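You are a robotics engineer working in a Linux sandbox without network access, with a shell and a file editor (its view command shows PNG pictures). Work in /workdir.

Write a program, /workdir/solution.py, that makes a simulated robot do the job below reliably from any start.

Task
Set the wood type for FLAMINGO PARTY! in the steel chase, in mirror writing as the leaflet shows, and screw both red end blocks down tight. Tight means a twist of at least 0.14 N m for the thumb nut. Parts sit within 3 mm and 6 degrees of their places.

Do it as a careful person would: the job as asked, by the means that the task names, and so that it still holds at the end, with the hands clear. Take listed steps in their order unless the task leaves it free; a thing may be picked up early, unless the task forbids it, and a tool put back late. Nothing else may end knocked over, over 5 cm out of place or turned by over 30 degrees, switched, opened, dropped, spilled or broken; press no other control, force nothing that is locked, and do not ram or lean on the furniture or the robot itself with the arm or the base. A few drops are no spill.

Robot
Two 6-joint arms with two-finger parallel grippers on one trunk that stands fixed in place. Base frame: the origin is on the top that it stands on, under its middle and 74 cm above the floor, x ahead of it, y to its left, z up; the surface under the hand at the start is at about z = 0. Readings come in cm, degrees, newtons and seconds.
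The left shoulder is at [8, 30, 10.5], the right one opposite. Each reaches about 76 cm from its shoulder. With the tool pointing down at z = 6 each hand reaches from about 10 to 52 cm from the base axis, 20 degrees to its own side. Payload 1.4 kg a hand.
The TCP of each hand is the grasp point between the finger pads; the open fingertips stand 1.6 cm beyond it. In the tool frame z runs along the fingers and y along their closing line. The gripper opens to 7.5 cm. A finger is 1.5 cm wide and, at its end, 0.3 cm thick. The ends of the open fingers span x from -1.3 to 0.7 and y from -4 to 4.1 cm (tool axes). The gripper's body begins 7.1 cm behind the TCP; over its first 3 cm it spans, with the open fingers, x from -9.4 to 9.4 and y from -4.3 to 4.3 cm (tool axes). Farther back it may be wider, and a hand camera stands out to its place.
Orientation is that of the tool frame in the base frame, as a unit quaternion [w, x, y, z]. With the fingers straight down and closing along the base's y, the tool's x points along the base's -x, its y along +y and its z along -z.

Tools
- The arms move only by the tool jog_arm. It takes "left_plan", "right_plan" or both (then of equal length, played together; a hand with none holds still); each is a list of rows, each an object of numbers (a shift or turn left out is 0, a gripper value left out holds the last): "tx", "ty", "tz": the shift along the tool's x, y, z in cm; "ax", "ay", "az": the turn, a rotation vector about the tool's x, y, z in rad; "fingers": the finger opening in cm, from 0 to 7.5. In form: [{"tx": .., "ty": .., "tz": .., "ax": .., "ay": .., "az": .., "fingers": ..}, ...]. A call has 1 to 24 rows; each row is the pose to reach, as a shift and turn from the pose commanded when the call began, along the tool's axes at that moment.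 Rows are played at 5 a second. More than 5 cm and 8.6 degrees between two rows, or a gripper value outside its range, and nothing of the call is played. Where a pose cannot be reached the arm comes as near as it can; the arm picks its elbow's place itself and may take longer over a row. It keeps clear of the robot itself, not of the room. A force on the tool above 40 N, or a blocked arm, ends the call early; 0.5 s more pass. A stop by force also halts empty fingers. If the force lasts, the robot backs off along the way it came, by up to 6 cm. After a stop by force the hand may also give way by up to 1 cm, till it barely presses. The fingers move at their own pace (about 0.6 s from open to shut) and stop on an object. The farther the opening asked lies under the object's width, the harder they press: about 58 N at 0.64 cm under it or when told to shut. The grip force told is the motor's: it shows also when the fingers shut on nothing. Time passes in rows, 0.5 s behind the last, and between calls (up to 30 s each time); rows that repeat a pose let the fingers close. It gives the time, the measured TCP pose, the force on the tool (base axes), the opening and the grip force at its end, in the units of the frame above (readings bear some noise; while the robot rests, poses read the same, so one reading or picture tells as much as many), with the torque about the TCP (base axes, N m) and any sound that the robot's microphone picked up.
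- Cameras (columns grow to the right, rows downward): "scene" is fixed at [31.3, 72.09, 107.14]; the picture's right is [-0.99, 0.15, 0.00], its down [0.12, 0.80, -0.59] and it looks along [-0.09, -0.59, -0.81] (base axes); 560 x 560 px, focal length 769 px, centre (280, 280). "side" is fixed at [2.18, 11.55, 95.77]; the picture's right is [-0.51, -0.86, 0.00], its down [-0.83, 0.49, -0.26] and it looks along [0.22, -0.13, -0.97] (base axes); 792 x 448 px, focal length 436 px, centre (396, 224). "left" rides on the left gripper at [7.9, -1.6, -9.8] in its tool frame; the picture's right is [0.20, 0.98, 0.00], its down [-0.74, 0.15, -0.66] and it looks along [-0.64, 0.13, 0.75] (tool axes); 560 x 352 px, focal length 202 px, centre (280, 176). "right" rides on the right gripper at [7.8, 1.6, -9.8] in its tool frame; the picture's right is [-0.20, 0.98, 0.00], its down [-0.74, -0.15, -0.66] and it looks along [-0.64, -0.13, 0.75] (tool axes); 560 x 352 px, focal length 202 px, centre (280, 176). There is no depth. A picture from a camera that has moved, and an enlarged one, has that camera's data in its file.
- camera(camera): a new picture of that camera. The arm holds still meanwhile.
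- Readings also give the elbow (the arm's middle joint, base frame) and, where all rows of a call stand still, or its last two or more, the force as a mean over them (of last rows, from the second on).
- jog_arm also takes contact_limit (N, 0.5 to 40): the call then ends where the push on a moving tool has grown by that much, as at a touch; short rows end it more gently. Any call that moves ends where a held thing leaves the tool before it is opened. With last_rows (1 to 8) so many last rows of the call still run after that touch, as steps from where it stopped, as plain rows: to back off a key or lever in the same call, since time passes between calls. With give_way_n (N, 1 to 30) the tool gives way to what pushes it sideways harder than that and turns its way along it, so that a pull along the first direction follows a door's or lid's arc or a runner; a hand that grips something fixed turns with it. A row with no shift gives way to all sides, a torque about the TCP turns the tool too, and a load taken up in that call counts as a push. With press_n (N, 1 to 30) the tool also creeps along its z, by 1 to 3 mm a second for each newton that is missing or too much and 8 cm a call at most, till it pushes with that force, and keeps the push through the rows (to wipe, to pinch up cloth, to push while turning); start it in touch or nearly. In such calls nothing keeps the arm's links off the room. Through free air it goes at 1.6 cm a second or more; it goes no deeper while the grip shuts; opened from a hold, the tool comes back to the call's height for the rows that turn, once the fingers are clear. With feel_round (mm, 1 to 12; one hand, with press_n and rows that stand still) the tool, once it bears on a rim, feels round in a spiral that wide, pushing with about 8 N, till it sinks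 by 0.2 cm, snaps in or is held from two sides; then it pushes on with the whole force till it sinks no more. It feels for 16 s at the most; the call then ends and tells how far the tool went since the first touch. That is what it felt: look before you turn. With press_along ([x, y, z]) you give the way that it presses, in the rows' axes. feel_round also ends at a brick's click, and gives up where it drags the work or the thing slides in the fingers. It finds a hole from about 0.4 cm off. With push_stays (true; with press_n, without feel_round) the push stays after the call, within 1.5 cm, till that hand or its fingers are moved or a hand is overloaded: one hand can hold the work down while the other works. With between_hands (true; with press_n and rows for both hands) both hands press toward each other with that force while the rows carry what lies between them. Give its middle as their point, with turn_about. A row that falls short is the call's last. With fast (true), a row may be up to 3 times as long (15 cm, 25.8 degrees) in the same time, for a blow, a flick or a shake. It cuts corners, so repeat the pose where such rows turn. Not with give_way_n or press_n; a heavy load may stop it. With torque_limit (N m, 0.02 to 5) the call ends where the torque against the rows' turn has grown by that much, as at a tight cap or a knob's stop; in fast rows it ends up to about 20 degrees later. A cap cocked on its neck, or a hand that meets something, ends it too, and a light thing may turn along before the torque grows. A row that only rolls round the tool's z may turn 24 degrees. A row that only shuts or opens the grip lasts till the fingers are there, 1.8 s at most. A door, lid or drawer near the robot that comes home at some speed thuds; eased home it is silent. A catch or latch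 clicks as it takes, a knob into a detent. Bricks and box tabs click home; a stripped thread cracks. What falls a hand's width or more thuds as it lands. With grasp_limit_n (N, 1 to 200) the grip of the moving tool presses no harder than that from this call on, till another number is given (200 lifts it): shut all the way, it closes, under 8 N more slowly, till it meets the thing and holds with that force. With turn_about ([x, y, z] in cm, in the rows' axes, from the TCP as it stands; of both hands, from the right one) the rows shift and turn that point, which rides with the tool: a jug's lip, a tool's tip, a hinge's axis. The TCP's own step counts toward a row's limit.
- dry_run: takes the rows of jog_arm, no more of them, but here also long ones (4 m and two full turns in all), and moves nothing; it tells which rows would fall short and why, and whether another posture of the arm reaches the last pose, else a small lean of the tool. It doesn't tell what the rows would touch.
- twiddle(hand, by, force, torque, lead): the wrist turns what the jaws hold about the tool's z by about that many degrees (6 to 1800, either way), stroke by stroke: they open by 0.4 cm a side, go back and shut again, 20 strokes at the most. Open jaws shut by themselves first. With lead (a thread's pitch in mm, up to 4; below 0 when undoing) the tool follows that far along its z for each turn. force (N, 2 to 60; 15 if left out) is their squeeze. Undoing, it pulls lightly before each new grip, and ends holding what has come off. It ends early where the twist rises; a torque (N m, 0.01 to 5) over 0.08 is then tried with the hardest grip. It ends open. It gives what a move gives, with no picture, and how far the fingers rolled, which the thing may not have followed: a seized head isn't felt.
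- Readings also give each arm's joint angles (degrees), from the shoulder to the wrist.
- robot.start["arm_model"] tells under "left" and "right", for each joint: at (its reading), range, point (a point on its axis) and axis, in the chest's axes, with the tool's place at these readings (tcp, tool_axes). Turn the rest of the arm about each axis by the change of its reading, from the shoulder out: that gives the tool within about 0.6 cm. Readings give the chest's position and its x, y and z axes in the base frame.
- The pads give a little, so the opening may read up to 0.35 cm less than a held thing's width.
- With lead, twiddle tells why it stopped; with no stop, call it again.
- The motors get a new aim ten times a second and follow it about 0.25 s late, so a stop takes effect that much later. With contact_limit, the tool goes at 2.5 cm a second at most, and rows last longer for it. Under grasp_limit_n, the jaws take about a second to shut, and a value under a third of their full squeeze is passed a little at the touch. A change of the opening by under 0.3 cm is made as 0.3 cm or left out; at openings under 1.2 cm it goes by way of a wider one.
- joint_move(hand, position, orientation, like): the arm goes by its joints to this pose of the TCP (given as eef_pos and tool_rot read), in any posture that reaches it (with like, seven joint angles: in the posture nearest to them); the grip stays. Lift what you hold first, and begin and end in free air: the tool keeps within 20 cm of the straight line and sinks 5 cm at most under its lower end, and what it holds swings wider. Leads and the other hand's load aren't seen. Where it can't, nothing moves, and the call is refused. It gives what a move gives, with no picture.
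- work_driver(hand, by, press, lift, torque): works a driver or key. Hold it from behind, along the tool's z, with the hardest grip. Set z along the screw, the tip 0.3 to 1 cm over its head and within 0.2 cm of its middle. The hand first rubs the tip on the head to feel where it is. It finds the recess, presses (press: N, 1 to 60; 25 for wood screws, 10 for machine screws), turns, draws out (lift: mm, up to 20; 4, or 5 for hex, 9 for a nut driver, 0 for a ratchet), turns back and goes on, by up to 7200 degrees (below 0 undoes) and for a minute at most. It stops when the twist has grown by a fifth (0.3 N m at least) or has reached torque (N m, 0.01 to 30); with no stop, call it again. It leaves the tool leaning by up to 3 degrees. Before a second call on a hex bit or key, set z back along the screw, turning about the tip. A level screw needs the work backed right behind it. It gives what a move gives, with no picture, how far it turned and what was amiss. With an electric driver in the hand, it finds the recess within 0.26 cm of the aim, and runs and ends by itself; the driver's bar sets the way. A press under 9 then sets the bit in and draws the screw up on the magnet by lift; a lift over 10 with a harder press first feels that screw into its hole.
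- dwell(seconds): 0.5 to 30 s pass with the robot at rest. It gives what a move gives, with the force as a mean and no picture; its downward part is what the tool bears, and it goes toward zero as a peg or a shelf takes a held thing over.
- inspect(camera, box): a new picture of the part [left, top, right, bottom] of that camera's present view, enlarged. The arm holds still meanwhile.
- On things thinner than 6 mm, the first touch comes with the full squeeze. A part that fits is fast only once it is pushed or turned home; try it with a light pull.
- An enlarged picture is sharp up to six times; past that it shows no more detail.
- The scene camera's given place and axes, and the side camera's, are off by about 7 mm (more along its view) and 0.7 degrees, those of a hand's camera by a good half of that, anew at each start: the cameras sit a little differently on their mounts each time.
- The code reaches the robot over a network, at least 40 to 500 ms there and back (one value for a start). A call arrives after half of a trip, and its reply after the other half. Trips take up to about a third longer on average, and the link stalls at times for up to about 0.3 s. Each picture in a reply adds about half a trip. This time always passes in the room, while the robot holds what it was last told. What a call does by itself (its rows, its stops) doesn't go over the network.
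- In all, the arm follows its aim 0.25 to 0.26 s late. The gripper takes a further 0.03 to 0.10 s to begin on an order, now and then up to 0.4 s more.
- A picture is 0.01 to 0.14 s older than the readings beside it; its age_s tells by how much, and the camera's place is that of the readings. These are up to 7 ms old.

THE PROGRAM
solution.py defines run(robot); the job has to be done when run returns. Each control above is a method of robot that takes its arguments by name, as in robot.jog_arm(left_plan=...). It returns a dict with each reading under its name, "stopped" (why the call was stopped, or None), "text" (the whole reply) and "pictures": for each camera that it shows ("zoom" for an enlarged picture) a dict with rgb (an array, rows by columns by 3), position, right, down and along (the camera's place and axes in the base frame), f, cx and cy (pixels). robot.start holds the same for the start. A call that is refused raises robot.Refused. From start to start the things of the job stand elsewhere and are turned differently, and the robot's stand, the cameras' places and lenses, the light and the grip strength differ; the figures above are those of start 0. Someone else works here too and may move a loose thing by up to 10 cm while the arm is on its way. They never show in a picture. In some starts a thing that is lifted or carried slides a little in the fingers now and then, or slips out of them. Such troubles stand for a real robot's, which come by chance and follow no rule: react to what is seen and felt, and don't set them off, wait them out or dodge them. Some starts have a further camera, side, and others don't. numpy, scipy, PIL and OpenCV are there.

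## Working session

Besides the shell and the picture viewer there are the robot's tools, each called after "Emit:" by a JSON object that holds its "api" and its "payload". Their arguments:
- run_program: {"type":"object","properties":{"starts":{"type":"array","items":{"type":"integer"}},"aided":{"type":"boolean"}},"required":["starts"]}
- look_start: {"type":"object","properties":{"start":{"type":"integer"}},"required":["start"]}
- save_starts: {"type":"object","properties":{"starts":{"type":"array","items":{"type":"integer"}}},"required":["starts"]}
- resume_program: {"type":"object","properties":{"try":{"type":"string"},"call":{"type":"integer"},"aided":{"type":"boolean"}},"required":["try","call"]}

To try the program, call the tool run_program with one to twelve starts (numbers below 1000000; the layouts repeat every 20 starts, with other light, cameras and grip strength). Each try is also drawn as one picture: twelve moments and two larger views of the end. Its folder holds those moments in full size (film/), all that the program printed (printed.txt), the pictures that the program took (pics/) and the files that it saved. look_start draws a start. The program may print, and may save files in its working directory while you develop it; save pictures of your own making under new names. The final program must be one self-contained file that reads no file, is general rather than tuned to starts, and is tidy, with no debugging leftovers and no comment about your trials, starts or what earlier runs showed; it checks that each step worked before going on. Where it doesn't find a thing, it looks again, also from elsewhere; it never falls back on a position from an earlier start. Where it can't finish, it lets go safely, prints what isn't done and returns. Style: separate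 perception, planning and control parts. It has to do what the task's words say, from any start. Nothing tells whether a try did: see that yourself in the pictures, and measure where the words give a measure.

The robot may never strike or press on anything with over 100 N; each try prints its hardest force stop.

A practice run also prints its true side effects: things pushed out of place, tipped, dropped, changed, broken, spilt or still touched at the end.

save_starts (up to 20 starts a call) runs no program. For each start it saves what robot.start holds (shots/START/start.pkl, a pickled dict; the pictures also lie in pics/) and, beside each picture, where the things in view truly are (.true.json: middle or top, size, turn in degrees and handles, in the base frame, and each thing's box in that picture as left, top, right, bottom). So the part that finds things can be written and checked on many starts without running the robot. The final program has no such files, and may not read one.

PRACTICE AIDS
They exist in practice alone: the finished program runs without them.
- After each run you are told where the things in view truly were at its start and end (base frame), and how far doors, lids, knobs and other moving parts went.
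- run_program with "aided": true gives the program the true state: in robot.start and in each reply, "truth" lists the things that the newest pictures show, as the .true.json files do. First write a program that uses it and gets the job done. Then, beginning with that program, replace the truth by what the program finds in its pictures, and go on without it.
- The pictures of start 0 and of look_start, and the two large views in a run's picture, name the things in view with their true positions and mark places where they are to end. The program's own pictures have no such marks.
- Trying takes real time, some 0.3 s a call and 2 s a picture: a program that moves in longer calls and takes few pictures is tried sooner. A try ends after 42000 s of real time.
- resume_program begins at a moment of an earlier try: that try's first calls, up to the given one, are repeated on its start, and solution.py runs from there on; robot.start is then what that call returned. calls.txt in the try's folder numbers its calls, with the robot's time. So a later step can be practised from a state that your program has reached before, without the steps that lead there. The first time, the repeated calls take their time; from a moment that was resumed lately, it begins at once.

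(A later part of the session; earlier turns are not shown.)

```bash
cd /workdir/dev; sed -n 378,392p src/p0.py; sed -n 1,340p src/p1.py
```

```text
        floors = self.floor(corners)
        lifts = floors - corners[:, 2]
        upward = np.abs(attitude[2, :3]) > 0.7
        level = np.abs(attitude[2, :3]).max() > 0.9999
        firm = level and (np.ptp(floors) == 0 or np.median(floors) == floors.max() == 0)
        sink, tilt = (0.02, 0.3) if firm else (0.25, 10)
        return shift(z=lifts.max()) @ centred, spread(np.where(upward, sink, 1), np.where(upward, 20, tilt))

    def fallen(self, shape, pose):
        """The part as it will lie after it was let go at that pose."""
        face = nearest_face(pose)
        attitude = turn(Z, yaw_of(pose @ inv(face))) @ face
        return Part(shape, self.rest(shape, apply(pose, shape.middle), attitude)[0], certain=tilt_of(pose) < 10)


# ======================================================================================
# Perception: pictures and colours
# ======================================================================================

MAT_COLOUR = np.array([47.0, 78.0, 64.5], np.float32)   # every camera is balanced to see this
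BODY, MARK = 1, 2


def sample(image, pixels):
    grid = pixels.reshape(len(pixels), -1, 2).astype(np.float32)
    values = cv2.remap(image, grid[..., 0], grid[..., 1], cv2.INTER_LINEAR)
    return values.reshape(pixels.shape[:-1] + image.shape[2:])


def told_pose(picture):
    """Where the robot believes the camera to be, in its base frame."""
    axes = np.array([picture['right'], picture['down'], picture['along']], float).T
    left, _, right = np.linalg.svd(axes)
    return frame(left @ right, picture['position'])


class Camera:
    """A pinhole camera somewhere in the world."""

    def __init__(self, size, focal, centre, pose):
        self.size, self.focal, self.centre, self.pose = np.array(size), focal, np.array(centre), pose

    def depth(self, points):
        return (np.asarray(points, float) - self.pose[:3, 3]) @ self.pose[:3, 2]

    def project(self, points):
        local = (np.asarray(points, float) - self.pose[:3, 3]) @ self.pose[:3, :3]
        return local[..., :2] / np.maximum(local[..., 2:], 1e-3) * self.focal + self.centre

    def on_plane(self, pixel, z):
        ray = self.pose[:3, :3] @ np.r_[(pixel - self.centre) / self.focal, 1]
        return self.pose[:3, 3] + ray * (z - self.pose[2, 3]) / min(ray[2], -1e-3)

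    def scale(self, point):
        """Pixels per cm at that point."""
        return self.focal / max(self.depth(point), 1e-3)

    def elevation(self, point):
        """How steeply the camera looks down on a point."""
        return np.degrees(np.arcsin(unit(self.pose[:3, 3] - point)[2]))

    def inside(self, pixels, margin=0.0):
        return ((pixels >= margin) & (pixels <= self.size - 1 - margin)).all(-1)

    def shows(self, point, radius=0.0):
        return self.depth(point) > 3 and self.inside(self.project(point), radius * self.scale(point))

    def across(self, points, directions):
        """Pixels of world points on edges, and the edges' normals in the picture."""
        pixels = self.project(points)
        tangents = unit(self.project(points + 0.01 * directions) - pixels)
        return pixels, tangents[:, ::-1] * (-1, 1)

    def pull(self, pose, points, normals):
        """How far points of a thing move along these picture normals for a step of its pose."""
        to_camera = inv(self.pose) @ pose
        local = apply(to_camera, points)
        slant = (normals * local[:, :2]).sum(1) / local[:, 2]
        linear = (np.c_[normals, -slant] * self.focal / local[:, 2:]) @ to_camera[:3, :3]
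        return np.c_[linear, np.cross(points, linear)]

    def draw(self, shape, pose):
        """The picture that a part would give: 0, BODY or MARK for each pixel."""
        image = np.zeros(self.size[::-1], np.uint8)
        from_below = apply(inv(pose), self.pose[:3, 3])[2] < shape.high[2]
        for prism in sorted(shape.prisms, key=lambda p: from_below and not p.is_mark):
            bottom, top = (16 * self.project(apply(pose, prism.corners))).clip(-1e6, 1e6)
            if not prism.is_mark:
                cv2.fillConvexPoly(image, cv2.convexHull(np.int32([*bottom, *top])), BODY, shift=4)
                continue
            layers = min(2 + int(np.linalg.norm(top[0] - bottom[0]) / 32), 12)
            for layer in np.int32(np.linspace(bottom, top, layers)):
                cv2.fillPoly(image, [layer[span] for span in prism.spans], MARK, shift=4)
        return image


class View(Camera):
    """A picture, with its camera's place in the world and its colour balance."""

    def __init__(self, picture, pose, gain=1.0):
        self.rgb, self.gain = np.asarray(picture['rgb'], np.float32), gain
        self.located = False    # whether the mat's grid bore the pose out
        super().__init__(self.rgb.shape[1::-1], picture['f'],
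                         (picture['cx'] - 0.5, picture['cy'] - 0.5), pose)

    def from_above(self, image, z, low, high, step):
        """An image of this view laid out on a level plane, indexed by x and y."""
        x, y = np.meshgrid(*(np.arange(a, b, step) for a, b in zip(low, high)), indexing='ij')
        points = np.dstack([x, y, np.full_like(x, z)])
        return sample(image, self.project(points).clip(-9, 9999)) * (self.depth(points) > 3)

    @cached_property
    def smooth(self):
        return cv2.GaussianBlur(self.rgb * np.float32(self.gain), (0, 0), 0.7)

    @cached_property
    def colours(self):
        """For each colour class, how much each pixel looks like it (0 to 1)."""
        r, g, b = cv2.split(self.smooth + 4)
        redness, warmth, light = np.log(r / g), np.log(g / b), (r + g + b) / 3
        reddish = ramp(redness, 0.42, 0.58)
        brass = ramp(warmth + 0.2 * reddish, 0.56, 0.68)    # also where it mirrors an end block
        red = reddish * (1 - brass)
        green = ramp(redness, -0.16, -0.28) * (1 - brass)
        warm = ramp(warmth, 0.12, 0.22)
        grey = (1 - green) * (1 - red) * (1 - warm)
        ink = grey * ramp(light, 125, 95)
        wood = warm * ramp(redness, -0.16, -0.03) * (1 - red) * (1 - brass)
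        # On a blurred edge the bright wood lends its hue to the ink: part the two by brightness.
        around = np.ones((5, 5))
        darkest, brightest = cv2.erode(r, around), cv2.dilate(r, around)
        lent = wood * cv2.dilate(ink, around) * ramp((r - darkest) / (brightest - darkest + 1), 0.6, 0.4)
        wood, ink = wood - lent, ink + lent
        # The flank of a raised face takes on the wood's hue too, but is darker than any wood.
        wood, ink = wood * ramp(light, 36, 48), ink + wood * ramp(light, 60, 48)
        # Brass mirrors the mat, but keeps much more yellow than that has.
        brass = np.maximum(brass, ramp(warmth, 0.3, 0.42) * ramp(redness, -0.08, -0.16))
        return {'red': red, 'brass': brass, 'green': green, 'wood': wood, 'ink': ink,
                'steel': grey * ramp(light, 70, 100), 'hole': ramp(r, 130, 90)}


class Patch:
    """The surroundings of a point in a view at a set scale, to hold drawings of parts against."""
    FINE = 3

    def __init__(self, view, shape, point, radius, pixels_per_cm):
        zoom, side = pixels_per_cm / view.scale(point), 2 * round(radius * pixels_per_cm) + 1
        offset = side // 2 - zoom * view.project(point)
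        votes = np.dstack([2 * view.colours[name] - 1 for name in (shape.body, shape.mark)])
        self.votes = cv2.warpAffine(cv2.GaussianBlur(votes, (0, 0), 0.25 / min(zoom, 1)),
                                    np.c_[zoom * np.eye(2), offset], (side, side), borderValue=(-0.5, -0.5))
        self.camera = Camera((side * self.FINE,) * 2, view.focal * zoom * self.FINE,
                             (view.centre * zoom + offset + 0.5) * self.FINE - 0.5, view.pose)

    def coverage(self, shape, pose):
        """For each pixel, the shares that the part's body and mark would cover."""
        drawn = self.camera.draw(shape, pose)
        masks = cv2.merge([cv2.compare(drawn, label, cv2.CMP_EQ) for label in (BODY, MARK)])
        return np.float32(cv2.resize(masks, self.votes.shape[:2], interpolation=cv2.INTER_AREA)) / 255


def mat_mask(rgb):
    r, g, b = np.moveaxis(cv2.GaussianBlur(rgb, (0, 0), 0.8), 2, 0)
    return ((g - r) / (g + r + 10) > 0.11) & (g > 0.95 * b)


def colour_gain(view):
    """The gains that give the mat its known colour; None where too little of it shows."""
    mask = mat_mask(view.rgb)
    return MAT_COLOUR / np.median(view.rgb[mask], 0) if mask.mean() > 0.04 else None


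def peak_offset(before, top, after):
    return np.clip(0.5 * (before - after) / np.minimum(before - 2 * top + after, -1e-6), -1, 1)


def robust_weights(misses, sigma):
    return 1 / sigma ** 2 / (1 + (misses / sigma / 2) ** 2) ** 2


# ======================================================================================
# Perception: where a camera is, by the mat's border and grid
# ======================================================================================

def grid_pieces():
    xs, ys = (np.arange(1 - half, half, GRID_PITCH) for half in MAT_HALF)
    pieces = [((x, y + 1, 0), Y) for x in xs for y in ys[:-1]]
    pieces += [((x + 1, y, 0), X) for x in xs[:-1] for y in ys]
    return (np.array(column, float) for column in zip(*pieces))


def outline_points(half, z, step):
    """Points around a level rectangle; the picture normals of these point outwards."""
    corners = np.c_[rectangle(half[0], -half[1], half[1]), np.full(4, z)]
    return along_lines(zip(corners, np.roll(corners, -1, 0)), step)


GRID_POINTS, GRID_DIRECTIONS = grid_pieces()
BORDER_POINTS, BORDER_DIRECTIONS = outline_points(MAT_HALF, 0, 1.0)


class CameraLocator:
    """Moves a view's pose until the mat's border and grid lie where the picture shows them."""

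    def __init__(self, view, covariance):
        self.view, self.guess = view, view.pose
        self.prior = np.linalg.inv(covariance)      # of a step in the camera's own frame
        self.information = self.prior
        ahead = np.c_[np.eye(2, 3), -skew(Z * view.pose[2, 3])[:2]]
        self.doubt = np.sqrt(np.linalg.eigvalsh(ahead @ covariance @ ahead.T).max())   # cm on the mat
        self.green = mat_mask(view.rgb).astype(np.float32)
        self.clear = cv2.erode(self.green, np.ones((5, 5)))
        grey = np.log(view.rgb @ np.float32([0.4, 0.4, 0.2]) + 10) * self.clear
        fine, coarse = (cv2.GaussianBlur(grey, (0, 0), sigma)
                        / np.maximum(cv2.GaussianBlur(self.clear, (0, 0), sigma), 1e-3)
                        for sigma in (0.7, 2.2))
        self.ridges = np.clip((fine - coarse) * 100, -6, 6)

    def locate(self):
        """True if the view's pose is now borne out by the picture."""
        view = self.view
        if self.green.mean() < 0.04:
            return False
        if self.doubt < 0.45:
            if self.follow_grid((4, 3, 2, 1.5))[1]:
                return True
            view.pose = self.guess
        for reach in (40, 20, 8, 5):
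            points, normals, targets = self.border(reach)
            self.solve(points, normals, targets, 0.15, reach / 6)
        rough, scatter = view.pose, np.linalg.cholesky(np.linalg.inv(self.information))
        best = (-1, False, self.guess, self.prior)
        steps = np.random.default_rng(0).normal(size=(30, 6)) @ scatter.T
        for step in [np.zeros(6), *steps]:
            view.pose = rough @ exp6(step)
            score, good = self.follow_grid((8, 6, 4, 3, 2, 1.5))
            on_border = self.border(2)[0]
            on_ends = np.count_nonzero(np.abs(on_border[:, 1]) == MAT_HALF[1])
            # The grid repeats: unless the guess is close, only a side and an end tell the square.
            good &= self.doubt < 0.45 or min(on_ends, len(on_border) - on_ends) >= 5
            if score + len(on_border) > best[0]:
                best = (score + len(on_border), good, view.pose, self.information)
            if good and len(on_border) >= 0.8 * len(points):
                break
        _, good, pose, self.information = best
        view.pose = pose if good else self.guess
        return good

    def follow_grid(self, reaches):
        for reach in reaches:
            points, normals, targets, strength, tried = self.grid(reach)
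            misses = self.solve(points, normals, targets, strength ** 2 / 4, 0.14 * reach ** 1.4)
        fitting = np.abs(misses) < 0.5
        return strength[fitting].sum(), fitting.sum() > max(25, (0.48 if self.doubt < 0.25 else 0.6) * tried)

    def grid(self, reach):
        view = self.view
        seen = (view.depth(GRID_POINTS) > 4) & view.inside(view.project(GRID_POINTS))
        points, directions = GRID_POINTS[seen], GRID_DIRECTIONS[seen]
        if not len(points):
            return points, np.zeros((0, 2)), np.zeros(0), np.zeros(0), 0
        pixels, normals = view.across(points, directions)
        beside = view.project(points + 0.1 * np.cross(directions, Z)) - pixels
        pitch = np.abs((beside * normals).sum(1)) * GRID_PITCH / 0.1
        offsets = np.arange(-np.ceil(reach) - 1, np.ceil(reach) + 1.01, 0.5)
        line = view.project(points[:, None] + np.linspace(-0.85, 0.85, 14)[:, None] * directions[:, None])
        probes = line[:, :, None] + normals[:, None, None] * offsets[:, None]
        clear = sample(self.clear, probes) > 0.99
        counts = clear.sum(1)
        profile = (sample(self.ridges, probes) * clear).sum(1) / np.maximum(counts, 1)
        allowed = (counts >= 8) & (np.abs(offsets) <= np.minimum(reach, 0.45 * pitch)[:, None])
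        allowed &= (pitch > 6)[:, None]
        rows = np.arange(len(points))
        at = np.argmax(np.where(allowed, profile, -9), 1).clip(1, len(offsets) - 2)
        before, top, after = (profile[rows, at + k] for k in (-1, 0, 1))
        found = allowed[rows, at] & (top >= np.maximum(before, after)) & (top > 0)
        found &= np.minimum(counts[rows, at - 1], counts[rows, at + 1]) >= 8
        targets = (pixels * normals).sum(1) + offsets[at] + 0.5 * peak_offset(before, top, after)
        return (points[found], normals[found], targets[found], np.minimum(top[found], 2),
                allowed.any(1).sum())

    def border(self, reach):
        view = self.view
        seen = (view.depth(BORDER_POINTS) > 3) & view.inside(view.project(BORDER_POINTS), -reach)
        points = BORDER_POINTS[seen]
        if not len(points):
            return points, np.zeros((0, 2)), np.zeros(0)
        pixels, normals = view.across(points, BORDER_DIRECTIONS[seen])
        offsets = np.arange(-reach - 5, reach + 6.0)
        probes = pixels[:, None] + normals[:, None] * offsets[:, None]
        green, bright = sample(self.green, probes) > 0.5, sample(view.rgb, probes).min(2) > 70
        ends = green[:, :-6] & green[:, 2:-4] & ~green[:, 3:-3] & ~green[:, 6:] & bright[:, 6:]
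        outermost = ends.shape[1] - 1 - np.argmax(ends[:, ::-1], 1)
        targets = (pixels * normals).sum(1) + offsets[outermost + 2]
        found = ends.any(1)
        return points[found], normals[found], targets[found]

    def solve(self, points, normals, targets, weights, sigma):
        view = self.view
        for _ in range(3):
            misses = targets - (view.project(points) * normals).sum(1)
            pull = -view.pull(np.eye(4), points, normals) @ adjoint(view.pose)
            weighted = pull.T * weights * robust_weights(misses, sigma)
            self.information = weighted @ pull + self.prior
            gradient = weighted @ misses + self.prior @ log6(inv(view.pose) @ self.guess)
            view.pose = view.pose @ exp6(np.linalg.solve(self.information, gradient))
        return misses


PLAN_STEP = 0.4


def find_rectangle(plan, origin, half, yaws):
    """The pose of the rectangle that covers the highest values of a plan, and their mean."""
    reach = round(np.linalg.norm(half) / PLAN_STEP) + 1
    plan = cv2.copyMakeBorder(np.float32(plan), *[reach] * 4, cv2.BORDER_CONSTANT, value=0)
    best = (-np.inf, None)
    for yaw in yaws:
        corners = apply(turn(Z, yaw), np.c_[rectangle(half[0], -half[1], half[1]), np.zeros(4)])
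        stencil = np.zeros((2 * reach + 1,) * 2, np.float32)
        cv2.fillConvexPoly(stencil, np.int32(16 * (corners[:, 1::-1] / PLAN_STEP + reach)), 1, shift=4)
        _, score, _, cell = cv2.minMaxLoc(cv2.matchTemplate(plan, stencil, cv2.TM_CCORR))
        if score > best[0]:
            best = (score, flat(*(origin + PLAN_STEP * np.array(cell[::-1])), 0, yaw))
    return best[1], best[0] * PLAN_STEP ** 2 / (4 * half.prod())


def find_mat(pictures):
    """The mat's rough pose in the base frame, or None. What one camera misses, another sees."""
    low, high = np.array([0, -70]), np.array([70, 70])
    plans = []
    for picture in pictures:
        view = View(picture, told_pose(picture))
        plans.append(view.from_above(np.float32(mat_mask(view.rgb)), MAT_THICKNESS, low, high, PLAN_STEP))
    plan = np.minimum(sum(plans), 1) + 0.5 * sum(plans)
    rough, cover = find_rectangle(plan, low, MAT_HALF, range(-20, 21))
    return shift(z=MAT_THICKNESS) @ rough if cover > 0.4 else None


# ======================================================================================
# Perception: the chase, the parts and the fingertips
# ======================================================================================

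CHASE_POINTS, CHASE_DIRECTIONS = outline_points(CHASE_HALF, CHASE_TOP, 0.25)
ALL_ATTITUDES = [turn(Z, yaw) @ turn(X, tilt) @ turn(Z, spin)
                 for tilt, spins in ((0, 1), (30, 8), (60, 12), (90, 12), (120, 12), (150, 8), (180, 1))
                 for spin in np.arange(spins) * 360 / spins for yaw in range(0, 360, 18)]


def find_edges(view, pixels, normals, sides, reach):
    """Where the colour changes as expected along each normal, as offsets from the pixels.

    sides lists for each point and colour class +1 where the class should lie behind the edge,
    -1 where it should lie ahead of it and 0 where it doesn't matter.
    """
```

```bash
cd /workdir/dev; cat src/p2.py src/p3.py
```

```text
# ======================================================================================
# Arm models: kinematics, and what the cameras teach about the true arms
# ======================================================================================

SIDES = ('left', 'right')
FINGER_REACH = 1.6                      # fingertips beyond the TCP
FINGERTIP_CORNER = (0.62, 0.12, 1.55)   # what the hand's camera sees: x, y beyond the pad, z


class Kinematics:
    """One arm as its motors see it, in the base frame. Works on many postures at once."""
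    JOINTS = [0, 1, 3, 4, 5, 6]

    def __init__(self, start, side):
        model = start['arm_model'][side]
        chest = np.array(start['chest position'], float)
        self.home, self.limits, points, axes = (np.array(model[key], float)[self.JOINTS]
                                                for key in ('at', 'range', 'point', 'axis'))
        self.points, self.axes = points + chest, unit(axes)
        left, _, right = np.linalg.svd(np.array(model['tool_axes'], float).T)
        self.home_tool = frame(left @ right, model['tcp'] + chest)
        self.generators = np.zeros((6, 4, 4))
        for generator, point, axis in zip(self.generators, self.points, self.axes):
            generator[:3] = np.c_[skew(axis), np.cross(point, axis)]

    def forward(self, joints):
        """Tool poses, and the joints' twists as columns."""
        angles = np.radians(joints - self.home)[..., None, None]
        pose = np.broadcast_to(np.eye(4), angles.shape[:-3] + (4, 4))
        twists = []
        for i, generator in enumerate(self.generators):
            axis = pose[..., :3, :3] @ self.axes[i]
            point = pose[..., :3, :3] @ self.points[i] + pose[..., :3, 3]
            twists.append(np.concatenate([np.cross(point, axis), axis], -1))
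            angle = angles[..., i, :, :]
            pose = pose @ (np.eye(4) + np.sin(angle) * generator
                           + (1 - np.cos(angle)) * generator @ generator)
        return pose @ self.home_tool, np.stack(twists, -1)

    def tool(self, joints):
        return self.forward(joints)[0]

    def inverse(self, goals, near=None):
        """Joints for each pose, and how far they stay from their limits (negative: no way)."""
        goals = np.asarray(goals)
        joints = np.tile(self.home if near is None else near, (len(goals), 1))
        if near is None:
            wrists = goals[:, :3, 3] + goals[:, :3, :3] @ apply(inv(self.home_tool), self.points[5])
            bearing = np.degrees(np.arctan2(*(wrists - self.points[0]).T[1::-1]))
            heading = np.degrees(np.arctan2(-goals[:, 0, 1], goals[:, 1, 1]))
            joints[:, 0] = self.axes[0, 2] * bearing
            joints[:, 5] = self.axes[5, 2] * wrap(heading - bearing)
        lever = 15.0
        for _ in range(25):
            poses, twists = self.forward(joints)
            spin = Rotation.from_matrix(goals[:, :3, :3] @ poses[:, :3, :3].swapaxes(1, 2))
            error = np.c_[goals[:, :3, 3] - poses[:, :3, 3], lever * spin.as_rotvec()]
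            if np.abs(error).max() < 1e-3:
                break
            linear = twists[:, :3] + np.cross(twists[:, 3:], poses[:, :3, 3:], axis=1)
            jacobian = np.concatenate([linear, lever * twists[:, 3:]], 1)
            normal = jacobian.swapaxes(1, 2) @ jacobian + 0.2 * np.eye(6)
            step = np.degrees(np.linalg.solve(normal, jacobian.swapaxes(1, 2) @ error[..., None]))
            joints += step[..., 0] / np.maximum(1, np.abs(step).max(1) / 25)
        room = np.minimum(joints - self.limits[:, 0], self.limits[:, 1] - joints).min(1)
        return joints, np.where(np.abs(error).max(1) < 0.02, room, -99.0)


class Calibration:
    """A Kalman filter for where one arm's fingers and camera truly are in the world.

    Its state holds a step of the base's pose, steady offsets and passing play of the joints,
    the sag of shoulder and elbow, and a step of the camera on its mount.
    """
    BASE, OFFSET, PLAY, SAG, MOUNT = (slice(*ends) for ends in
                                      ((0, 6), (6, 12), (12, 18), (18, 20), (20, 26)))
    PLAY_SIGMA = np.radians(0.13)

    def __init__(self, kinematics, told_camera, base):
        self.kinematics, self.rough_base = kinematics, base
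        self.rough_mount = inv(kinematics.home_tool) @ told_camera
        self.state = np.zeros(26)
        self.covariance = np.diag(np.r_[spread((1.5, 1.5, 0.15), (0.1, 0.1, 1.5)),
                                        np.radians([1.8] * 6), [self.PLAY_SIGMA] * 6,
                                        np.radians([1.0] * 2), spread(0.4, 0.45)] ** 2)
        self.last_joints = kinematics.home

    @property
    def base(self):
        return self.rough_base @ exp6(self.state[self.BASE])

    @property
    def mount(self):
        return self.rough_mount @ exp6(self.state[self.MOUNT])

    def loads(self, joints):
        """For each joint, its share of the two sags: how far out the hand hangs from it."""
        tool, twists = self.kinematics.forward(joints)
        sinking = -(twists[..., 2, :] + np.cross(twists[..., 3:, :], tool[..., :3, 3:], axis=-2)[..., 2, :])
        return sinking[..., None] * np.eye(6)[:, 1:3] / 30

    def joint_errors(self, joints):
        return np.degrees(self.state[self.OFFSET] + self.state[self.PLAY]
                          + self.loads(joints) @ self.state[self.SAG])

    def tool(self, joints):
        return self.base @ self.kinematics.tool(joints + self.joint_errors(joints))

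    def joints_for(self, poses, near=None):
        """Motor angles that put the true tool at these poses, and their room to the limits."""
        true, room = self.kinematics.inverse(inv(self.base) @ np.asarray(poses), near)
        joints = true - self.joint_errors(true)
        limits = self.kinematics.limits
        left = np.minimum(joints - limits[:, 0], limits[:, 1] - joints).min(1)
        return joints, np.where(room > -99, left, room)

    def camera(self, joints):
        """The camera's expected pose, and how a step of the state moves it."""
        tool, twists = self.kinematics.forward(joints + self.joint_errors(joints))
        to_camera = adjoint(inv(tool @ self.mount))
        by_joint = to_camera @ twists
        jacobian = np.c_[to_camera, by_joint, by_joint, by_joint @ self.loads(joints), np.eye(6)]
        return self.base @ tool @ self.mount, jacobian

    def expect(self, joints):
        """Lets the play fade over the way since the last look; gives the camera's pose and doubt."""
        kept = np.ones(26)
        kept[self.PLAY] = np.exp(-np.abs(joints - self.last_joints) / 6 - 0.05)
        self.last_joints = joints
        self.state *= kept
        self.covariance = self.covariance * np.outer(kept, kept) + np.diag(1 - kept ** 2) * self.PLAY_SIGMA ** 2
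        pose, jacobian = self.camera(joints)
        return pose, jacobian @ self.covariance @ jacobian.T

    def correct(self, miss, jacobian, noise, gate):
        doubt = np.linalg.inv(jacobian @ self.covariance @ jacobian.T + noise)
        if miss @ doubt @ miss > gate:
            return False
        gain = self.covariance @ jacobian.T @ doubt
        self.state += gain @ miss
        self.covariance -= gain @ jacobian @ self.covariance
        return True

    def saw_camera_at(self, joints, pose, information):
        expected, jacobian = self.camera(joints)
        noise = 4 * np.linalg.inv(information) + np.diag(spread(0.01, 0.03) ** 2)
        return self.correct(log6(inv(expected) @ pose), jacobian, noise, 150)

    def saw_fingertip(self, view, corner, pixel):
        """Takes in the pixel at which a point of the hand, given in the tool frame, was seen."""
        own = Camera(view.size, view.focal, view.centre, self.mount)
        jacobian = np.zeros((2, 26))
        jacobian[:, self.MOUNT] = -own.pull(np.eye(4), np.array([corner] * 2), np.eye(2)) @ adjoint(own.pose)
        noise = np.eye(2) * (0.03 * own.scale(corner)) ** 2
        return self.correct(pixel - own.project(corner), jacobian, noise, 16)


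# ======================================================================================
# Planning: grasps, stopovers and viewpoints
# ======================================================================================

CARRY_HEIGHT = 3.5      # underside of a carried part: above set type and studs
ENTRY_TILT = 8          # a block enters its row with one edge first
NUT_OPENING = 2.8
ENTRY_GAP = 0.55        # and this far from its neighbour
HOLD_SLACK = 0.25       # how much worse than planned a hold may turn out
LEANS = (-25, 45)       # how far the hand can lean towards its camera, and away from it
FINGERS_DOWN = frame(np.diag([-1.0, 1.0, -1.0]))
HAND_POINTS = np.array([(x, y, z) for xs, ys, zs in (((-4.5, 4.5), (-6, 6), (-7.1,)),      # body
                                                     ((6, 9.8), (-3.5, 3.5), (-8, -12)),   # camera
                                                     ((-13,), (-4, 4), (-15, -24)))        # wrist
                        for x in xs for y in ys for z in zs])


def seats_in_order():
    """Each part's kind and pose in the chase, in the order of the leaflet's steps."""
    steps = []
    for x, row in zip(ROW_X, ROWS):
        y = ROW_START
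        for name in row:
            steps.append((TYPE[name], shift(x, y + TYPE[name].width / 2, CHASE_FLOOR)))
            y += TYPE[name].width
    steps += [(END_BLOCK, shift(x, STUD_Y, CHASE_FLOOR)) for x in ROW_X]
    return steps + [(NUT, shift(x, STUD_Y, CHASE_FLOOR + END_PLATE)) for x in ROW_X]


def finger_points(opening):
    """Points on both fingers' ends. A finger widens upwards on the side away from the camera."""
    return np.array([(x, sign * (opening / 2 + thickness), FINGER_REACH - up)
                     for up in np.arange(0, 2.9, 0.2)
                     for x in np.linspace(-0.6 - up, 0.65, 3 + round(2 * up))
                     for thickness in (0, 0.3 + 0.3 * up) for sign in (-1, 1)])


SHUT_ON_TYPE = finger_points(TYPE_LENGTH)


def reaching(point, heading, lean=0.0):
    """The tool's pose with its fingertips at a point, swung away from its camera by lean."""
    return flat(*point, heading) @ FINGERS_DOWN @ turn(Y, -lean) @ shift(z=-FINGER_REACH)


def overhang(shape, hold):
    """How far the fingers stand out past a held block's leading face, where a neighbour would be."""
    fingers = apply(inv(hold), SHUT_ON_TYPE)
    return shape.low[1] - fingers[fingers[:, 2] < TYPE_BODY + 0.1, 1].min(initial=9)


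def holds(part):
    """Ways to hold a part: its pose in the tool, the span gripped and a cost."""
    return upright_holds(part.shape) if part.is_upright else righting_holds(part.shape, nearest_face(part.pose))


def upright_holds(shape):
    if shape is NUT:
        return [(inv(reaching((0, 0, 0.35 + 0.009 * lean), heading, lean)), 2 * NUT_RADIUS, lean / 10)
                for heading in range(-180, 180, 20) for lean in (0, 15, 30, 42)]
    found = []
    middle, height = ((END_FRONT + END_STEP) / 2, 1.05) if shape is END_BLOCK else (0, 1.2)
    for lean in (-25, -12, 0, 10, 20, 30, 40):
        tips = np.array([0, middle, height + 0.005 * abs(lean)])
        for heading, best_lean in ((-90, 20), (90, 5)):
            excess = overhang(shape, inv(reaching(tips, heading, lean))) + 0.15
            if excess < shape.width / 2 + 0.1:
                found.append((inv(reaching(tips + Y * max(excess, 0), heading, lean)), TYPE_LENGTH,
                              abs(lean - best_lean) / 15))
        if shape is not END_BLOCK:
            found += [(inv(reaching(tips, heading, lean)), shape.width, 2 + abs(lean) / 15)
                      for heading in (0, 180)]
    if shape.name in SAME_UPSIDE_DOWN:
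        found += [(hold @ turn(Z, 180), span, cost) for hold, span, cost in found if span == TYPE_LENGTH]
    return found


def righting_holds(shape, face):
    """Holds of a part that lies on that face; the more it can be righted in one, the cheaper."""
    corners = apply(face, shape.corners)
    middle = apply(face, np.r_[shape.middle[:2], shape.prisms[0].top / 2])
    found = []
    for heading in (0, 90, 180, -90):
        for lean in (LEANS[0], -12, 0, 15, 30, LEANS[1]):
            for depth in (0.3, -0.2):
                tips = np.r_[middle[:2], max(middle[2] - depth, corners[:, 2].min() + 0.3 + 0.009 * abs(lean))]
                hold = inv(reaching(tips, heading, lean)) @ face
                if abs(hold[1, 2]) < 0.5:
                    left_over = max(tilt_of(levelled(hold)) - 15, 0)
                    found.append((hold, np.ptp(apply(hold, shape.corners)[:, 1]), left_over / 4 - 2 * depth))
    return found


def levelled(hold):
    """The attitude nearest to upright that the hand can give a held part."""
    lean = np.clip(np.degrees(np.arctan2(-hold[0, 2], -hold[2, 2])), *LEANS)
    attitude = frame((reaching((0, 0, 0), 0, lean) @ hold)[:3, :3])
    return turn(Z, -yaw_of(attitude)) @ attitude


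def squared(hold, shape):
    """A hold as it is once the pads have shut: the part centred and square between them."""
    if shape is NUT:
        aside = np.cross(Y, hold[:3, 2])
        level = frame(np.c_[unit(aside), Y, np.cross(unit(aside), Y)])
    else:
        closing = hold[:3, np.argmax(np.abs(hold[1, :3]))]
        level = exp6(np.r_[0, 0, 0, np.cross(closing * np.sign(closing[1]), Y)]) @ frame(hold[:3, :3])
    grip = apply(inv(hold), Z * 1.2)
    pose = frame(position=Z * 1.2) @ level @ shift(*-grip)
    return shift(y=-apply(pose, shape.middle)[1]) @ pose


def lifted(tool, shape, hold):
    """The tool's pose straight above this one, with a held part high enough to be carried."""
    return shift(z=CARRY_HEIGHT - apply(tool @ hold, shape.corners)[:, 2].min()) @ tool


def room_clearance(points):
    """How far each point is from the leaflet's stand, the tray and the wall."""
    x, y, z = np.moveaxis(points, -1, 0)
    leaflet = np.maximum(0.82 * (WORK_AREA[1, 0] - x) + 0.57 * (z + MAT_THICKNESS), np.abs(y + 3.5) - 23)
    tray = np.maximum.reduce([WORK_AREA[1, 1] - y, z - 6, np.abs(x) - 15])
    return np.minimum.reduce([leaflet, tray, y + 55])


def part_clearance(points, parts):
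    """The least distance from these points to those parts, each taken as a few boxes."""
    least = 9.0
    for part in parts:
        if np.linalg.norm(part.centre[:2] - points[0, :2]) < 12:
            local = apply(inv(part.pose), points)
            for prism in part.shape.prisms:
                beyond = np.maximum(prism.corners.min((0, 1)) - local, local - prism.corners.max((0, 1)))
                least = min(least, (np.linalg.norm(beyond.clip(0), axis=1) + beyond.max(1).clip(None, 0)).min())
    return least


@dataclass
class Grasp:
    side: str
    hold: np.ndarray        # the part's pose in the tool
    tool: np.ndarray
    hover: np.ndarray
    span: float
    opening: float
    cost: float
    direct: bool            # whether the part can go into its seat like this


class Planner:
    """Chooses hands and poses from what is known of the bench. It moves nothing."""

    def __init__(self, bench, models):
        self.bench, self.models = bench, models

    def feasible(self, side, tools):
        """For each tool pose, whether that arm gets there clear of its limits and the room."""
        tools = np.asarray(tools)
        poses = tools.reshape(-1, 4, 4)
        hand = np.einsum('nij,pj->npi', poses[:, :3, :3], HAND_POINTS) + poses[:, None, :3, 3]
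        clear = (room_clearance(hand).min(1) > 0.5) & (hand[..., 2].min(1) > 3)
        return (clear & (self.models[side].joints_for(poses)[1] > 2.5)).reshape(tools.shape[:-2])

    def seats(self, shape, seat):
        """The poses in the world that count as this seat."""
        yaws = range(-180, 180, 20) if shape is NUT else (0, 180) if shape.name in SAME_UPSIDE_DOWN else (0,)
        return [self.bench.chase @ seat @ turn(Z, yaw) for yaw in yaws]

    def suits(self, shape, hold, seat, goal, slack=0.0):
        """Whether a part held like this can go to that goal without the fingers in the way."""
        hold = hold @ inv(goal) @ self.bench.chase @ seat
        tool = inv(hold)
        if shape is NUT:
            return tilt_of(tool @ FINGERS_DOWN) < 32 + 20 * slack
        lowest = apply(tool, SHUT_ON_TYPE)[:, 2].min()
        return (abs(tool[0, 1]) > 0.99 and tilt_of(tool @ FINGERS_DOWN) < 50 and overhang(shape, hold) < 0.1 + slack
                and CHASE_TOP - CHASE_FLOOR - 0.05 < lowest < shape.high[2] - 0.45 + slack / 2)

    def goals(self, side, shape, all_holds, seat, slack=0.0):
        """For each hold, the poses of the part at which that hand could seat it."""
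        found, seats = [[] for _ in all_holds], self.seats(shape, seat)
        trials = [(i, goal) for i, hold in enumerate(all_holds) for goal in seats
                  if self.suits(shape, hold, seat, goal, slack)]
        ways = []
        for i, goal in trials:
            tool = goal @ inv(all_holds[i])
            tilt = turn(self.bench.chase[:3, 1], -ENTRY_TILT * (shape.body == 'wood'), goal[:3, 3])
            ways.append([lifted(tool, shape, all_holds[i]), shift(z=1.2) @ tilt @ tool, tool])
        for (i, goal), works in zip(trials, self.feasible(side, ways).all(1) if ways else []):
            if works:
                found[i].append(goal)
        return found

    def goal(self, side, shape, hold, seat):
        """The best pose at which that hand can seat a held part, or None."""
        return min(self.goals(side, shape, [hold], seat, HOLD_SLACK)[0], default=None,
                   key=lambda goal: self.awkwardness(side, goal @ inv(hold)))

    def finger_room(self, tool, opening, part):
        fingers = apply(tool, finger_points(opening))
        others = [other for other in self.bench.parts() if other is not part]
        above_floor = (fingers[:, 2] - self.bench.floor(fingers)).min()
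        return min(part_clearance(fingers, others), room_clearance(fingers).min(),
                   9 if above_floor > 0.1 else above_floor - 0.1)

    def grasps(self, part, seat, busy_side=None):
        """All feasible grasps of a loose part, the best first."""
        shape, found = part.shape, []
        options = holds(part)
        tools = [part.pose @ inv(hold) for hold, _, _ in options]
        ways = [(tool, lifted(tool, shape, hold)) for tool, (hold, _, _) in zip(tools, options)]
        for side in SIDES:
            chosen = np.flatnonzero(self.feasible(side, ways).all(1))
            goals = self.goals(side, shape, [options[i][0] for i in chosen], seat)
            for i, reachable in zip(chosen, goals):
                hold, span, cost = options[i]
                room, opening = max((min(self.finger_room(tools[i], span + 2 * gap, part), gap), span + 2 * gap)
                                    for gap in (0.25, 0.45, 0.7))
                if room < 0.05:
                    continue
                cost += 12 * max(0.45 - room, 0) + 0.5 * (side != busy_side) + 5 * (not reachable)
                cost += self.awkwardness(side, tools[i])
                found.append(Grasp(side, hold, *ways[i], span, opening, cost, bool(reachable)))
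        return sorted(found, key=lambda grasp: grasp.cost)

    def awkwardness(self, side, tool):
        """A small cost for a long reach, and for a camera that isn't on the arm's side of the hand."""
        model = self.models[side]
        away = tool[:2, 3] - apply(model.base, model.kinematics.points[0])[:2]
        reach = np.linalg.norm(away)
        return reach / 40 + max(reach - 44, 0) / 2 + 0.4 * (1 + unit(away) @ unit(tool[:2, 0]))

    def stopovers(self, side, shape, hold, seat, start):
        """Poses on the mat where that hand can leave a held part for a better grasp, best first."""
        target = apply(self.bench.chase, seat[:3, 3])
        places = []
        for x in np.arange(-12, 11, 2.0):
            for y in np.arange(-30, 31, 2.0):
                point = np.array([x, y, 1.0])
                room = min(part_clearance(point[None], self.bench.loose), self.bench.beside_chase(point)) - shape.radius
                if room > 0.8:
                    way = np.linalg.norm(point[:2] - start[:2]) + 1.5 * np.linalg.norm(point - target)
                    places.append((way + 8 * max(2.2 - room, 0), x, y))
        ranked = sorted((cost + abs(yaw) / 10, x, y, yaw) for cost, x, y in places for yaw in range(-180, 180, 30))
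        attitude = levelled(hold)
        resting = attitude @ shift(*-shape.middle)
        resting = shift(z=-apply(resting, shape.corners)[:, 2].min()) @ resting
        poses = [flat(x, y, 0, yaw) @ resting for _, x, y, yaw in ranked]
        tools = [pose @ inv(hold) for pose in poses]
        works = self.feasible(side, [(tool, lifted(tool, shape, hold)) for tool in tools]).all(1)
        poses = [pose for pose, ok in zip(poses, works) if ok]
        for pose in poses[:20] + poses[20::max(1, len(poses) // 25)] if tilt_of(attitude) < 45 else []:
            if any(grasp.direct for grasp in self.grasps(self.bench.fallen(shape, pose), seat)[:1]):
                yield pose
        yield from poses

    def stroke(self, tips):
        """The hand that best turns a nut with its fingertips there, and its first and last heading."""
        options = []
        for side, model in self.models.items():
            away = tips[:2] - apply(model.base, model.kinematics.points[0])[:2]
            headings = np.degrees(np.arctan2(away[1], away[0])) + np.arange(-100, 101, 5)
            tools = np.array([reaching(tips, heading) for heading in headings])
            works = self.feasible(side, [(tool, shift(z=1.5) @ tool) for tool in tools]).all(1)
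            ends = [(heading, min(self.finger_room(tool, NUT_OPENING, None), 0.4))
                    for heading, tool in zip(headings[works], tools[works])]
            options += [(first - last + 400 * room + 100 * last_room - np.linalg.norm(away), side, first, last)
                        for first, room in ends for last, last_room in ends if 30 <= first - last <= 170]
        return max(options)[1:] if options else None

    def parking(self, side):
        """A pose beyond the mat's end, out of the other arm's way."""
        model = self.models[side]
        shoulder = apply(model.base, model.kinematics.points[0])
        sign = 1 if side == 'left' else -1
        aside = sign * np.clip(39 - sign * shoulder[1], 0, 20)
        heading = np.degrees(np.arcsin(aside / 24))
        return reaching((shoulder[0] + np.sqrt(24 ** 2 - aside ** 2), shoulder[1] + aside, 9.5), heading)

    def viewpoints(self, side, point):
        """Tool poses from which that hand's camera sees a point of the bench, the best first."""
        model = self.models[side]
        away = point[:2] - apply(model.base, model.kinematics.points[0])[:2]
        bearing = np.degrees(np.arctan2(away[1], away[0]))
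        poses = [flat(*point[:2], 0, bearing + swing)
                 @ reaching(((height + 1.6) * -np.tan(np.radians(lean + 15)) + 3.2, 0, height), 0, lean)
                 for swing in (0, -50, 50, -100, 100) for lean in (0, 15, 30, -15) for height in (10, 7)]
        return [pose for pose, ok in zip(poses, self.feasible(side, poses)) if ok]
```

```bash
cd /workdir/dev; cat src/p4.py src/p5.py
```

```text
# ======================================================================================
# Control: one arm, and its camera
# ======================================================================================

class Interrupted(Exception):
    """A step didn't go as planned; looking again and starting it anew may help."""


class GiveUp(Exception):
    """The job can't be taken any further."""


class Hand:
    """Moves one arm to poses in the world, and makes up for the friction in its joints."""
    FRICTION_LAG = np.array([0.2, 0.5, 0.4, 0.3, 0.25, 0.25])
    STIFFNESS = np.array([1.4, 1.4, 1.4, 0.175, 0.175, 0.175])     # N m a degree
    ROLL_FRICTION = 0.04    # N m

    def __init__(self, robot, side, base):
        self.robot, self.side = robot, side
        self.kinematics = Kinematics(robot.start, side)
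        self.model = Calibration(self.kinematics, told_pose(robot.start['pictures'][side]), base)
        self.read(robot.start)
        self.aim = self.joints          # the posture last commanded
        self.bias = np.zeros(6)         # what the aim has to lead by, besides friction
        self.aim_known = True
        self.parked = self.is_shut = False

    def read(self, reply):
        w, x, y, z = reply[f'{self.side}_tool_rot']
        told = frame(Rotation.from_quat([x, y, z, w]).as_matrix(), reply[f'{self.side}_eef_pos'])
        coarse = np.array(reply[f'{self.side}_joint angles'], float)[Kinematics.JOINTS]
        self.joints = self.kinematics.inverse(told[None], coarse)[0][0]
        self.width = reply[f'{self.side}_width']
        self.force = np.array(reply[f'{self.side}_wrist_force'])

    @property
    def pose(self):
        return self.model.tool(self.joints)

    def rows(self, aims, fingers=None):
        steps = [log6(inv(self.kinematics.tool(self.aim)) @ pose)
                 for pose in self.kinematics.tool(np.asarray(aims))]
        grip = {} if fingers is None else {'fingers': float(np.clip(fingers, 0, 7.5))}
        return [dict(zip(('tx', 'ty', 'tz', 'ax', 'ay', 'az'), map(float, step)), **grip) for step in steps]

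    def call(self, aims, fingers=None, **options):
        """One call of the robot. Gives its reply, with 'stopped' set also where it fell short."""
        self.parked = False
        try:
            reply = self.robot.jog_arm(**{f'{self.side}_plan': self.rows(aims, fingers)}, **options)
        except self.robot.Refused as refusal:
            raise Interrupted(f'a move of the {self.side} arm was refused: {refusal}') from refusal
        self.is_shut = self.is_shut if fingers is None else fingers == 0
        self.read(reply)
        short = next((key for key in reply if 'out of reach' in key), None)
        reply = {**reply, 'stopped': reply['stopped'] or short}
        self.aim = aims[-1]
        if 'is now the measured one' in (reply['stopped'] or ''):
            self.aim, self.aim_known = self.joints, True
        elif reply['stopped']:      # the robot has moved its aim by itself
            self.aim, self.aim_known = self.joints + self.bias, False
        return reply

    def regain_aim(self):
        """In free air: names the present posture outright, so that the aim is known again."""
        pose = self.kinematics.tool(self.joints)
        x, y, z, w = Rotation.from_matrix(pose[:3, :3]).as_quat().tolist()
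        try:
            reply = self.robot.joint_move(hand=self.side, position=pose[:3, 3].tolist(), orientation=[w, x, y, z],
                                          like=np.insert(self.joints, 2, 0).tolist())
        except self.robot.Refused:
            return
        self.aim, self.aim_known, self.bias = self.joints, True, np.zeros(6)
        self.read(reply)

    def strain(self, posture, force):
        """How far the joints' aims must lie beyond a posture to push with that force there."""
        tool, twists = self.kinematics.forward(posture)
        force = force @ self.model.base[:3, :3]
        wrench = np.r_[force, np.cross(apply(tool, Z * FINGER_REACH), force)]
        return wrench @ twists / 100 / self.STIFFNESS

    def lead_through(self, postures, strains=0.0):
        """Aims for these postures, in which each joint leads by its friction, a row apart."""
        aims, before = [], self.joints
        last, lead = self.aim, np.clip(self.aim - self.bias - self.joints, -self.FRICTION_LAG, self.FRICTION_LAG)
        for posture, strain in zip(postures, np.broadcast_to(strains, np.shape(postures))):
            moving = np.abs(posture - before) > 0.06
            lead = np.where(moving, self.FRICTION_LAG * np.sign(posture - before), lead)
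            before = np.where(moving, posture, before)
            aim = np.clip(posture + lead + strain + self.bias, *(self.kinematics.limits + (0.5, -0.5)).T)
            a, b = self.kinematics.tool(np.array([last, aim]))
            parts = int(np.ceil(max(distance(a, b) / 4.8, angle_between(a, b) / 8.3, 0.1)))
            aims += list(np.linspace(last, aim, parts + 1)[1:])
            last = aim
        return aims

    def play(self, postures, fingers=None, strains=0.0):
        aims = self.lead_through(postures, strains)
        for first in range(0, len(aims), 24):
            reply = self.call(aims[first:first + 24], fingers)
            if reply['stopped']:
                raise Interrupted(f"the {self.side} arm was stopped: {reply['stopped']}")

    def postures(self, legs):
        """Joint angles along straight legs, each given as its end pose and its number of rows."""
        poses, start = [], self.pose
        for end, count in legs:
            step = log6(inv(start) @ end)
            poses += [start @ exp6(step * share) for share in np.arange(1, count + 1) / count]
            start = end
        postures, room = self.model.joints_for(poses, self.joints)
        if room.min() < -3:
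            raise Interrupted(f'the {self.side} arm would meet its limits')
        return postures

    def glide(self, *legs, fingers=None):
        self.play(self.postures(legs), fingers)

    def push(self, *legs):
        """Slides along what the hand touches. Each leg also names the force at its end."""
        postures = self.postures([(end, count) for end, count, _ in legs])
        forces = [np.zeros(3)]
        for _, count, force in legs:
            forces += list(np.linspace(forces[-1], force, count + 1)[1:])
        self.play(postures, strains=[self.strain(*row) for row in zip(postures, forces[1:])])

    def settle(self, goal, tolerance, tries=4):
        """Corrects the aim in free air till the TCP is that near a pose."""
        for _ in range(tries):
            if distance(self.pose, goal) < tolerance and angle_between(self.pose, goal) < 1.2:
                return True
            lag = self.aim - self.bias - self.joints
            self.bias = np.clip(self.bias + lag - np.clip(lag, -self.FRICTION_LAG, self.FRICTION_LAG), -2, 2)
            self.glide((goal, 2))
        return distance(self.pose, goal) < tolerance

    def travel(self, goal, fingers=None):
        """Swings over to a pose, nowhere lower than on the straight way."""
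        if not self.aim_known:
            self.regain_aim()
        (end,), (room,) = self.model.joints_for([goal])
        if room < 0:
            raise Interrupted(f"the {self.side} arm can't get there")
        count = int(max(distance(self.pose, goal) / 3.8, np.abs(end - self.joints).max() / 7.5)) + 1
        shares = np.r_[np.arange(1, count) / count, 1 - 0.35 / count, 1 - 0.08 / count, 1]
        postures = self.joints + np.outer(shares, end - self.joints)
        poses = self.model.tool(postures)
        poses[:, 2, 3] = np.maximum(poses[:, 2, 3], self.pose[2, 3] + shares * (goal[2, 3] - self.pose[2, 3]))
        raised, room = self.model.joints_for(poses)
        usable = (room > 0) & (np.abs(raised - postures).max(1) < 30)
        self.play(np.where(usable[:, None], raised, postures), fingers)

    def rise(self, height=6.4):
        """Takes the TCP straight up to that height, or as near to it as the arm allows."""
        pose = self.pose
        lifts = np.arange(0.5, height - pose[2, 3] + 0.25, 0.5)
        if len(lifts):
            room = self.model.joints_for([shift(z=lift) @ pose for lift in lifts], self.joints)[1]
            lift = lifts[room > 0].max(initial=0)
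            self.glide((shift(z=min(lift, 0.8)) @ pose, 1), (shift(z=lift) @ pose, 1 + int(lift / 2)))

    def can_reach(self, *poses):
        """Asks the robot, which knows its own body, whether the arm can take these poses."""
        postures, room = self.model.joints_for(poses)
        if room.min() < 0:
            return False
        way = np.linspace(self.joints, postures[0], 7)[1:-1]
        try:
            reply = self.robot.dry_run(**{f'{self.side}_plan': self.rows([*way, *postures])})
        except self.robot.Refused:
            return False
        return not any('fall short' in key for key in reply)

    def relax(self):
        """Takes the push off whatever the hand touches."""
        self.call([self.joints + self.bias])

    def grip(self, opening):
        self.call([self.aim, self.aim], opening)

    def has(self, span):
        """Whether the fingers are shut on something that wide."""
        return -0.45 < self.width - span < 0.2

    def twist(self, degrees, torque):
        """Turns what the fingers hold clockwise. True if that torque was met."""
        start = self.pose
        angles = np.linspace(0, -degrees, 2 + int(abs(degrees) / 7.8))[1:]
        postures = self.postures([(turn(Z, angle, start[:3, 3]) @ start, 1) for angle in angles])
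        reply = self.call(self.lead_through(postures)[:24], torque_limit=torque)
        slipping_at = reply[f'{self.side}_torque'][2] - self.ROLL_FRICTION
        return 'torque' in (reply['stopped'] or '') or slipping_at > torque


class Arms:
    """Both hands, of which only one at a time is out over the bench."""

    def __init__(self, hands, planner):
        self.hands, self.planner = hands, planner
        self.busy_side = None

    def use(self, side):
        self.park(but=side)
        return self.hands[side]

    def park(self, but=None):
        self.busy_side = but
        for side, hand in self.hands.items():
            if side != but and not hand.parked:
                hand.rise()
                hand.travel(self.planner.parking(side))
                hand.parked = True


class Eyes:
    """Takes pictures and works out where they were taken from."""

    def __init__(self, robot, hands, base):
        self.robot, self.hands, self.base = robot, hands, base
        self.gains = {}
        self.camera = self.wide = None
        self.closeups = []

    def look(self, camera):
        """A new wide view. A hand's view also teaches that hand where it truly is."""
        picture = self.robot.camera(camera=camera)['pictures'][camera]
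        return self.take_in(camera, picture)

    def take_in(self, camera, picture):
        told = told_pose(picture)
        if camera in self.hands:
            hand = self.hands[camera]
            hand.joints = hand.kinematics.inverse([told @ inv(hand.model.rough_mount)], hand.joints)[0][0]
            pose, covariance = hand.model.expect(hand.joints)
        else:
            pose, covariance = self.base @ told, np.diag(spread(1.5, 1.0) ** 2)
        view = View(picture, pose)
        gain = colour_gain(view)
        view.gain = self.gains[camera] = self.gains.get(camera, 1.0) if gain is None else gain
        locator = CameraLocator(view, covariance)
        view.located = locator.locate()
        if view.located and camera in self.hands:
            view.located = hand.model.saw_camera_at(hand.joints, view.pose, locator.information)
            view.pose = hand.model.camera(hand.joints)[0]
        self.camera, self.wide, self.closeups = camera, view, []
        return view

    def closeup(self, point, radius, pixels_per_cm):
        """An enlarged view of a point in the last wide view; one taken before may do."""
        for view in self.closeups:
            if view.shows(point, radius) and view.scale(point) > 0.7 * pixels_per_cm:
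                return view
        wide = self.wide
        zoom = np.clip(min(pixels_per_cm, wide.size[1] / 2.2 / radius) / wide.scale(point), 1, 6)
        extent = np.ceil(wide.size / zoom)
        corner = np.round(wide.project(point) - extent / 2).clip(0, wide.size - extent)
        box = [int(value) for value in (*corner, *(corner + extent))]
        picture = self.robot.inspect(camera=self.camera, box=box)['pictures']['zoom']
        self.closeups.append(View(picture, wide.pose, wide.gain))
        return self.closeups[-1]

    def check_fingertips(self, hand):
        """Finds the hand's camera on its mount, by where the last wide view has the fingertips."""
        x, beyond_pad, z = FINGERTIP_CORNER
        seen = 0
        for sign in (-1, 1):
            corner = np.array([x, sign * (hand.width / 2 + beyond_pad), z])
            view = self.closeup(apply(hand.pose, corner), 2.2, 70)
            pixel = find_fingertip(view, view.project(apply(hand.pose, corner)))
            seen += pixel is not None and hand.model.saw_fingertip(view, corner, pixel)
        return seen == 2


# ======================================================================================
# Looking around
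# ======================================================================================

class Scout:
    """Takes the cameras where they are needed and keeps the bench's model up to date."""
    FIRST_SIGHTS = {'left': ((-8, 25), (3, 22), (2, 6)), 'right': ((-9, -27), (3, -22), (0, -5))}
    MORE_SIGHTS = [(x, y) for y in (0, -14, 14, -28, 28, -42) for x in (-6, 10, -20)]

    def __init__(self, arms, eyes, planner, bench):
        self.arms, self.eyes, self.planner, self.bench = arms, eyes, planner, bench
        self.chase_lost = True
        self.chase_seen = False     # in the last view

    def get_bearings(self):
        """Lets each hand learn where it is, over its half of the mat, and finds the chase."""
        for side in SIDES:
            self.eyes.take_in(side, self.eyes.robot.start['pictures'][side])
        for side in SIDES:
            fingertips_seen = 0
            for sight in self.FIRST_SIGHTS[side]:
                if self.look_at(np.array(sight), [side]) and fingertips_seen < 2:
                    fingertips_seen += self.eyes.check_fingertips(self.arms.hands[side])
        if self.chase_lost:
            self.look_for_chase()

    def look_for_chase(self):
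        self.chase_lost = True
        if not self.search(lambda: not self.chase_lost, [(0, 0)]):
            raise GiveUp("the chase can't be found")

    def look_at(self, point, sides=SIDES):
        """Takes a hand's camera over a point and notes what it sees. False if none gets there."""
        options = [(rank + 3 * self.planner.awkwardness(side, pose) + (side != self.arms.busy_side), side, pose)
                   for side in sides for rank, pose in enumerate(self.planner.viewpoints(side, point)[:4])]
        for _, side, pose in sorted(options, key=lambda option: option[0]):
            hand = self.arms.use(side)
            if hand.can_reach(pose):
                hand.rise()
                hand.travel(pose, fingers=None if hand.is_shut else 7.5)
                self.survey(side, near=point)
                return True
        return False

    def look(self, camera):
        """A new view, which also tells where the chase stands now."""
        view, bench = self.eyes.look(camera), self.bench
        pose = None
        if camera in SIDES and view.located:
            pose = find_chase(view) if self.chase_lost else fit_chase(view, bench.chase)
        self.chase_seen = pose is not None
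        if self.chase_seen:
            bench.chase, self.chase_lost = pose, False
        return view

    def survey(self, camera, near=None, but=None):
        """Looks through a camera and brings the list of loose parts up to date.

        Doubtful parts near the given point are made out anew.
        """
        view, bench = self.look(camera), self.bench

        def plain(point):
            return view.shows(point, 1.5) and view.scale(point) > 4.5 and view.elevation(point) > 33

        for part in bench.loose:
            if part is not but and plain(part.centre) and view.located:
                close = near is not None and np.linalg.norm(part.centre[:2] - near[:2]) < 9
                if camera in SIDES and is_gone(view, part) or close and bench.is_doubtful(part):
                    bench.forget(part)
        for colour, shapes in SHAPES_BY_COLOUR.items():
            for point in spots(view, colour, bench.parts())[:10]:
                if plain(point) and all(np.linalg.norm(part.centre[:2] - point[:2]) > 1.2 for part in bench.loose):
                    closeup = self.eyes.closeup(point, shapes[0].radius + 0.6, 32)
                    part = recognise(closeup, bench, colour, point)
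                    if part.quality > 0.45 and is_new(closeup, part, bench.fixed()):
                        bench.note(part)

    def search(self, found, hints=()):
        """Looks from more and more places, first at the hinted ones, till found() holds."""
        fixed_cameras = [camera for camera in self.eyes.robot.start['pictures'] if camera not in SIDES]
        for sight in [*hints, *fixed_cameras, *self.MORE_SIGHTS]:
            if found():
                break
            if isinstance(sight, str):
                self.arms.park()
                self.survey(sight)
            else:
                self.look_at(np.array(sight))
        return found()

    def find(self, shape, last_seen):
        """Makes sure that a loose part of that kind is known."""
        bench, visited = self.bench, []

        def found():
            while not bench.of_kind(shape):
                unclear = [part for part in bench.loose if part.shape.body == shape.body and bench.is_doubtful(part)
                           and all(np.linalg.norm(part.centre - place) > 2 for place in visited)]
                if not unclear:
                    return False
                visited.append(min(unclear, key=lambda part: abs(part.shape.width - shape.width)).centre)
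                self.look_at(visited[-1])
            return True

        if last_seen is not None and not bench.of_kind(shape):
            self.look_at(last_seen)
        if not self.search(found):
            raise GiveUp(f"the {shape.name} can't be found")
```

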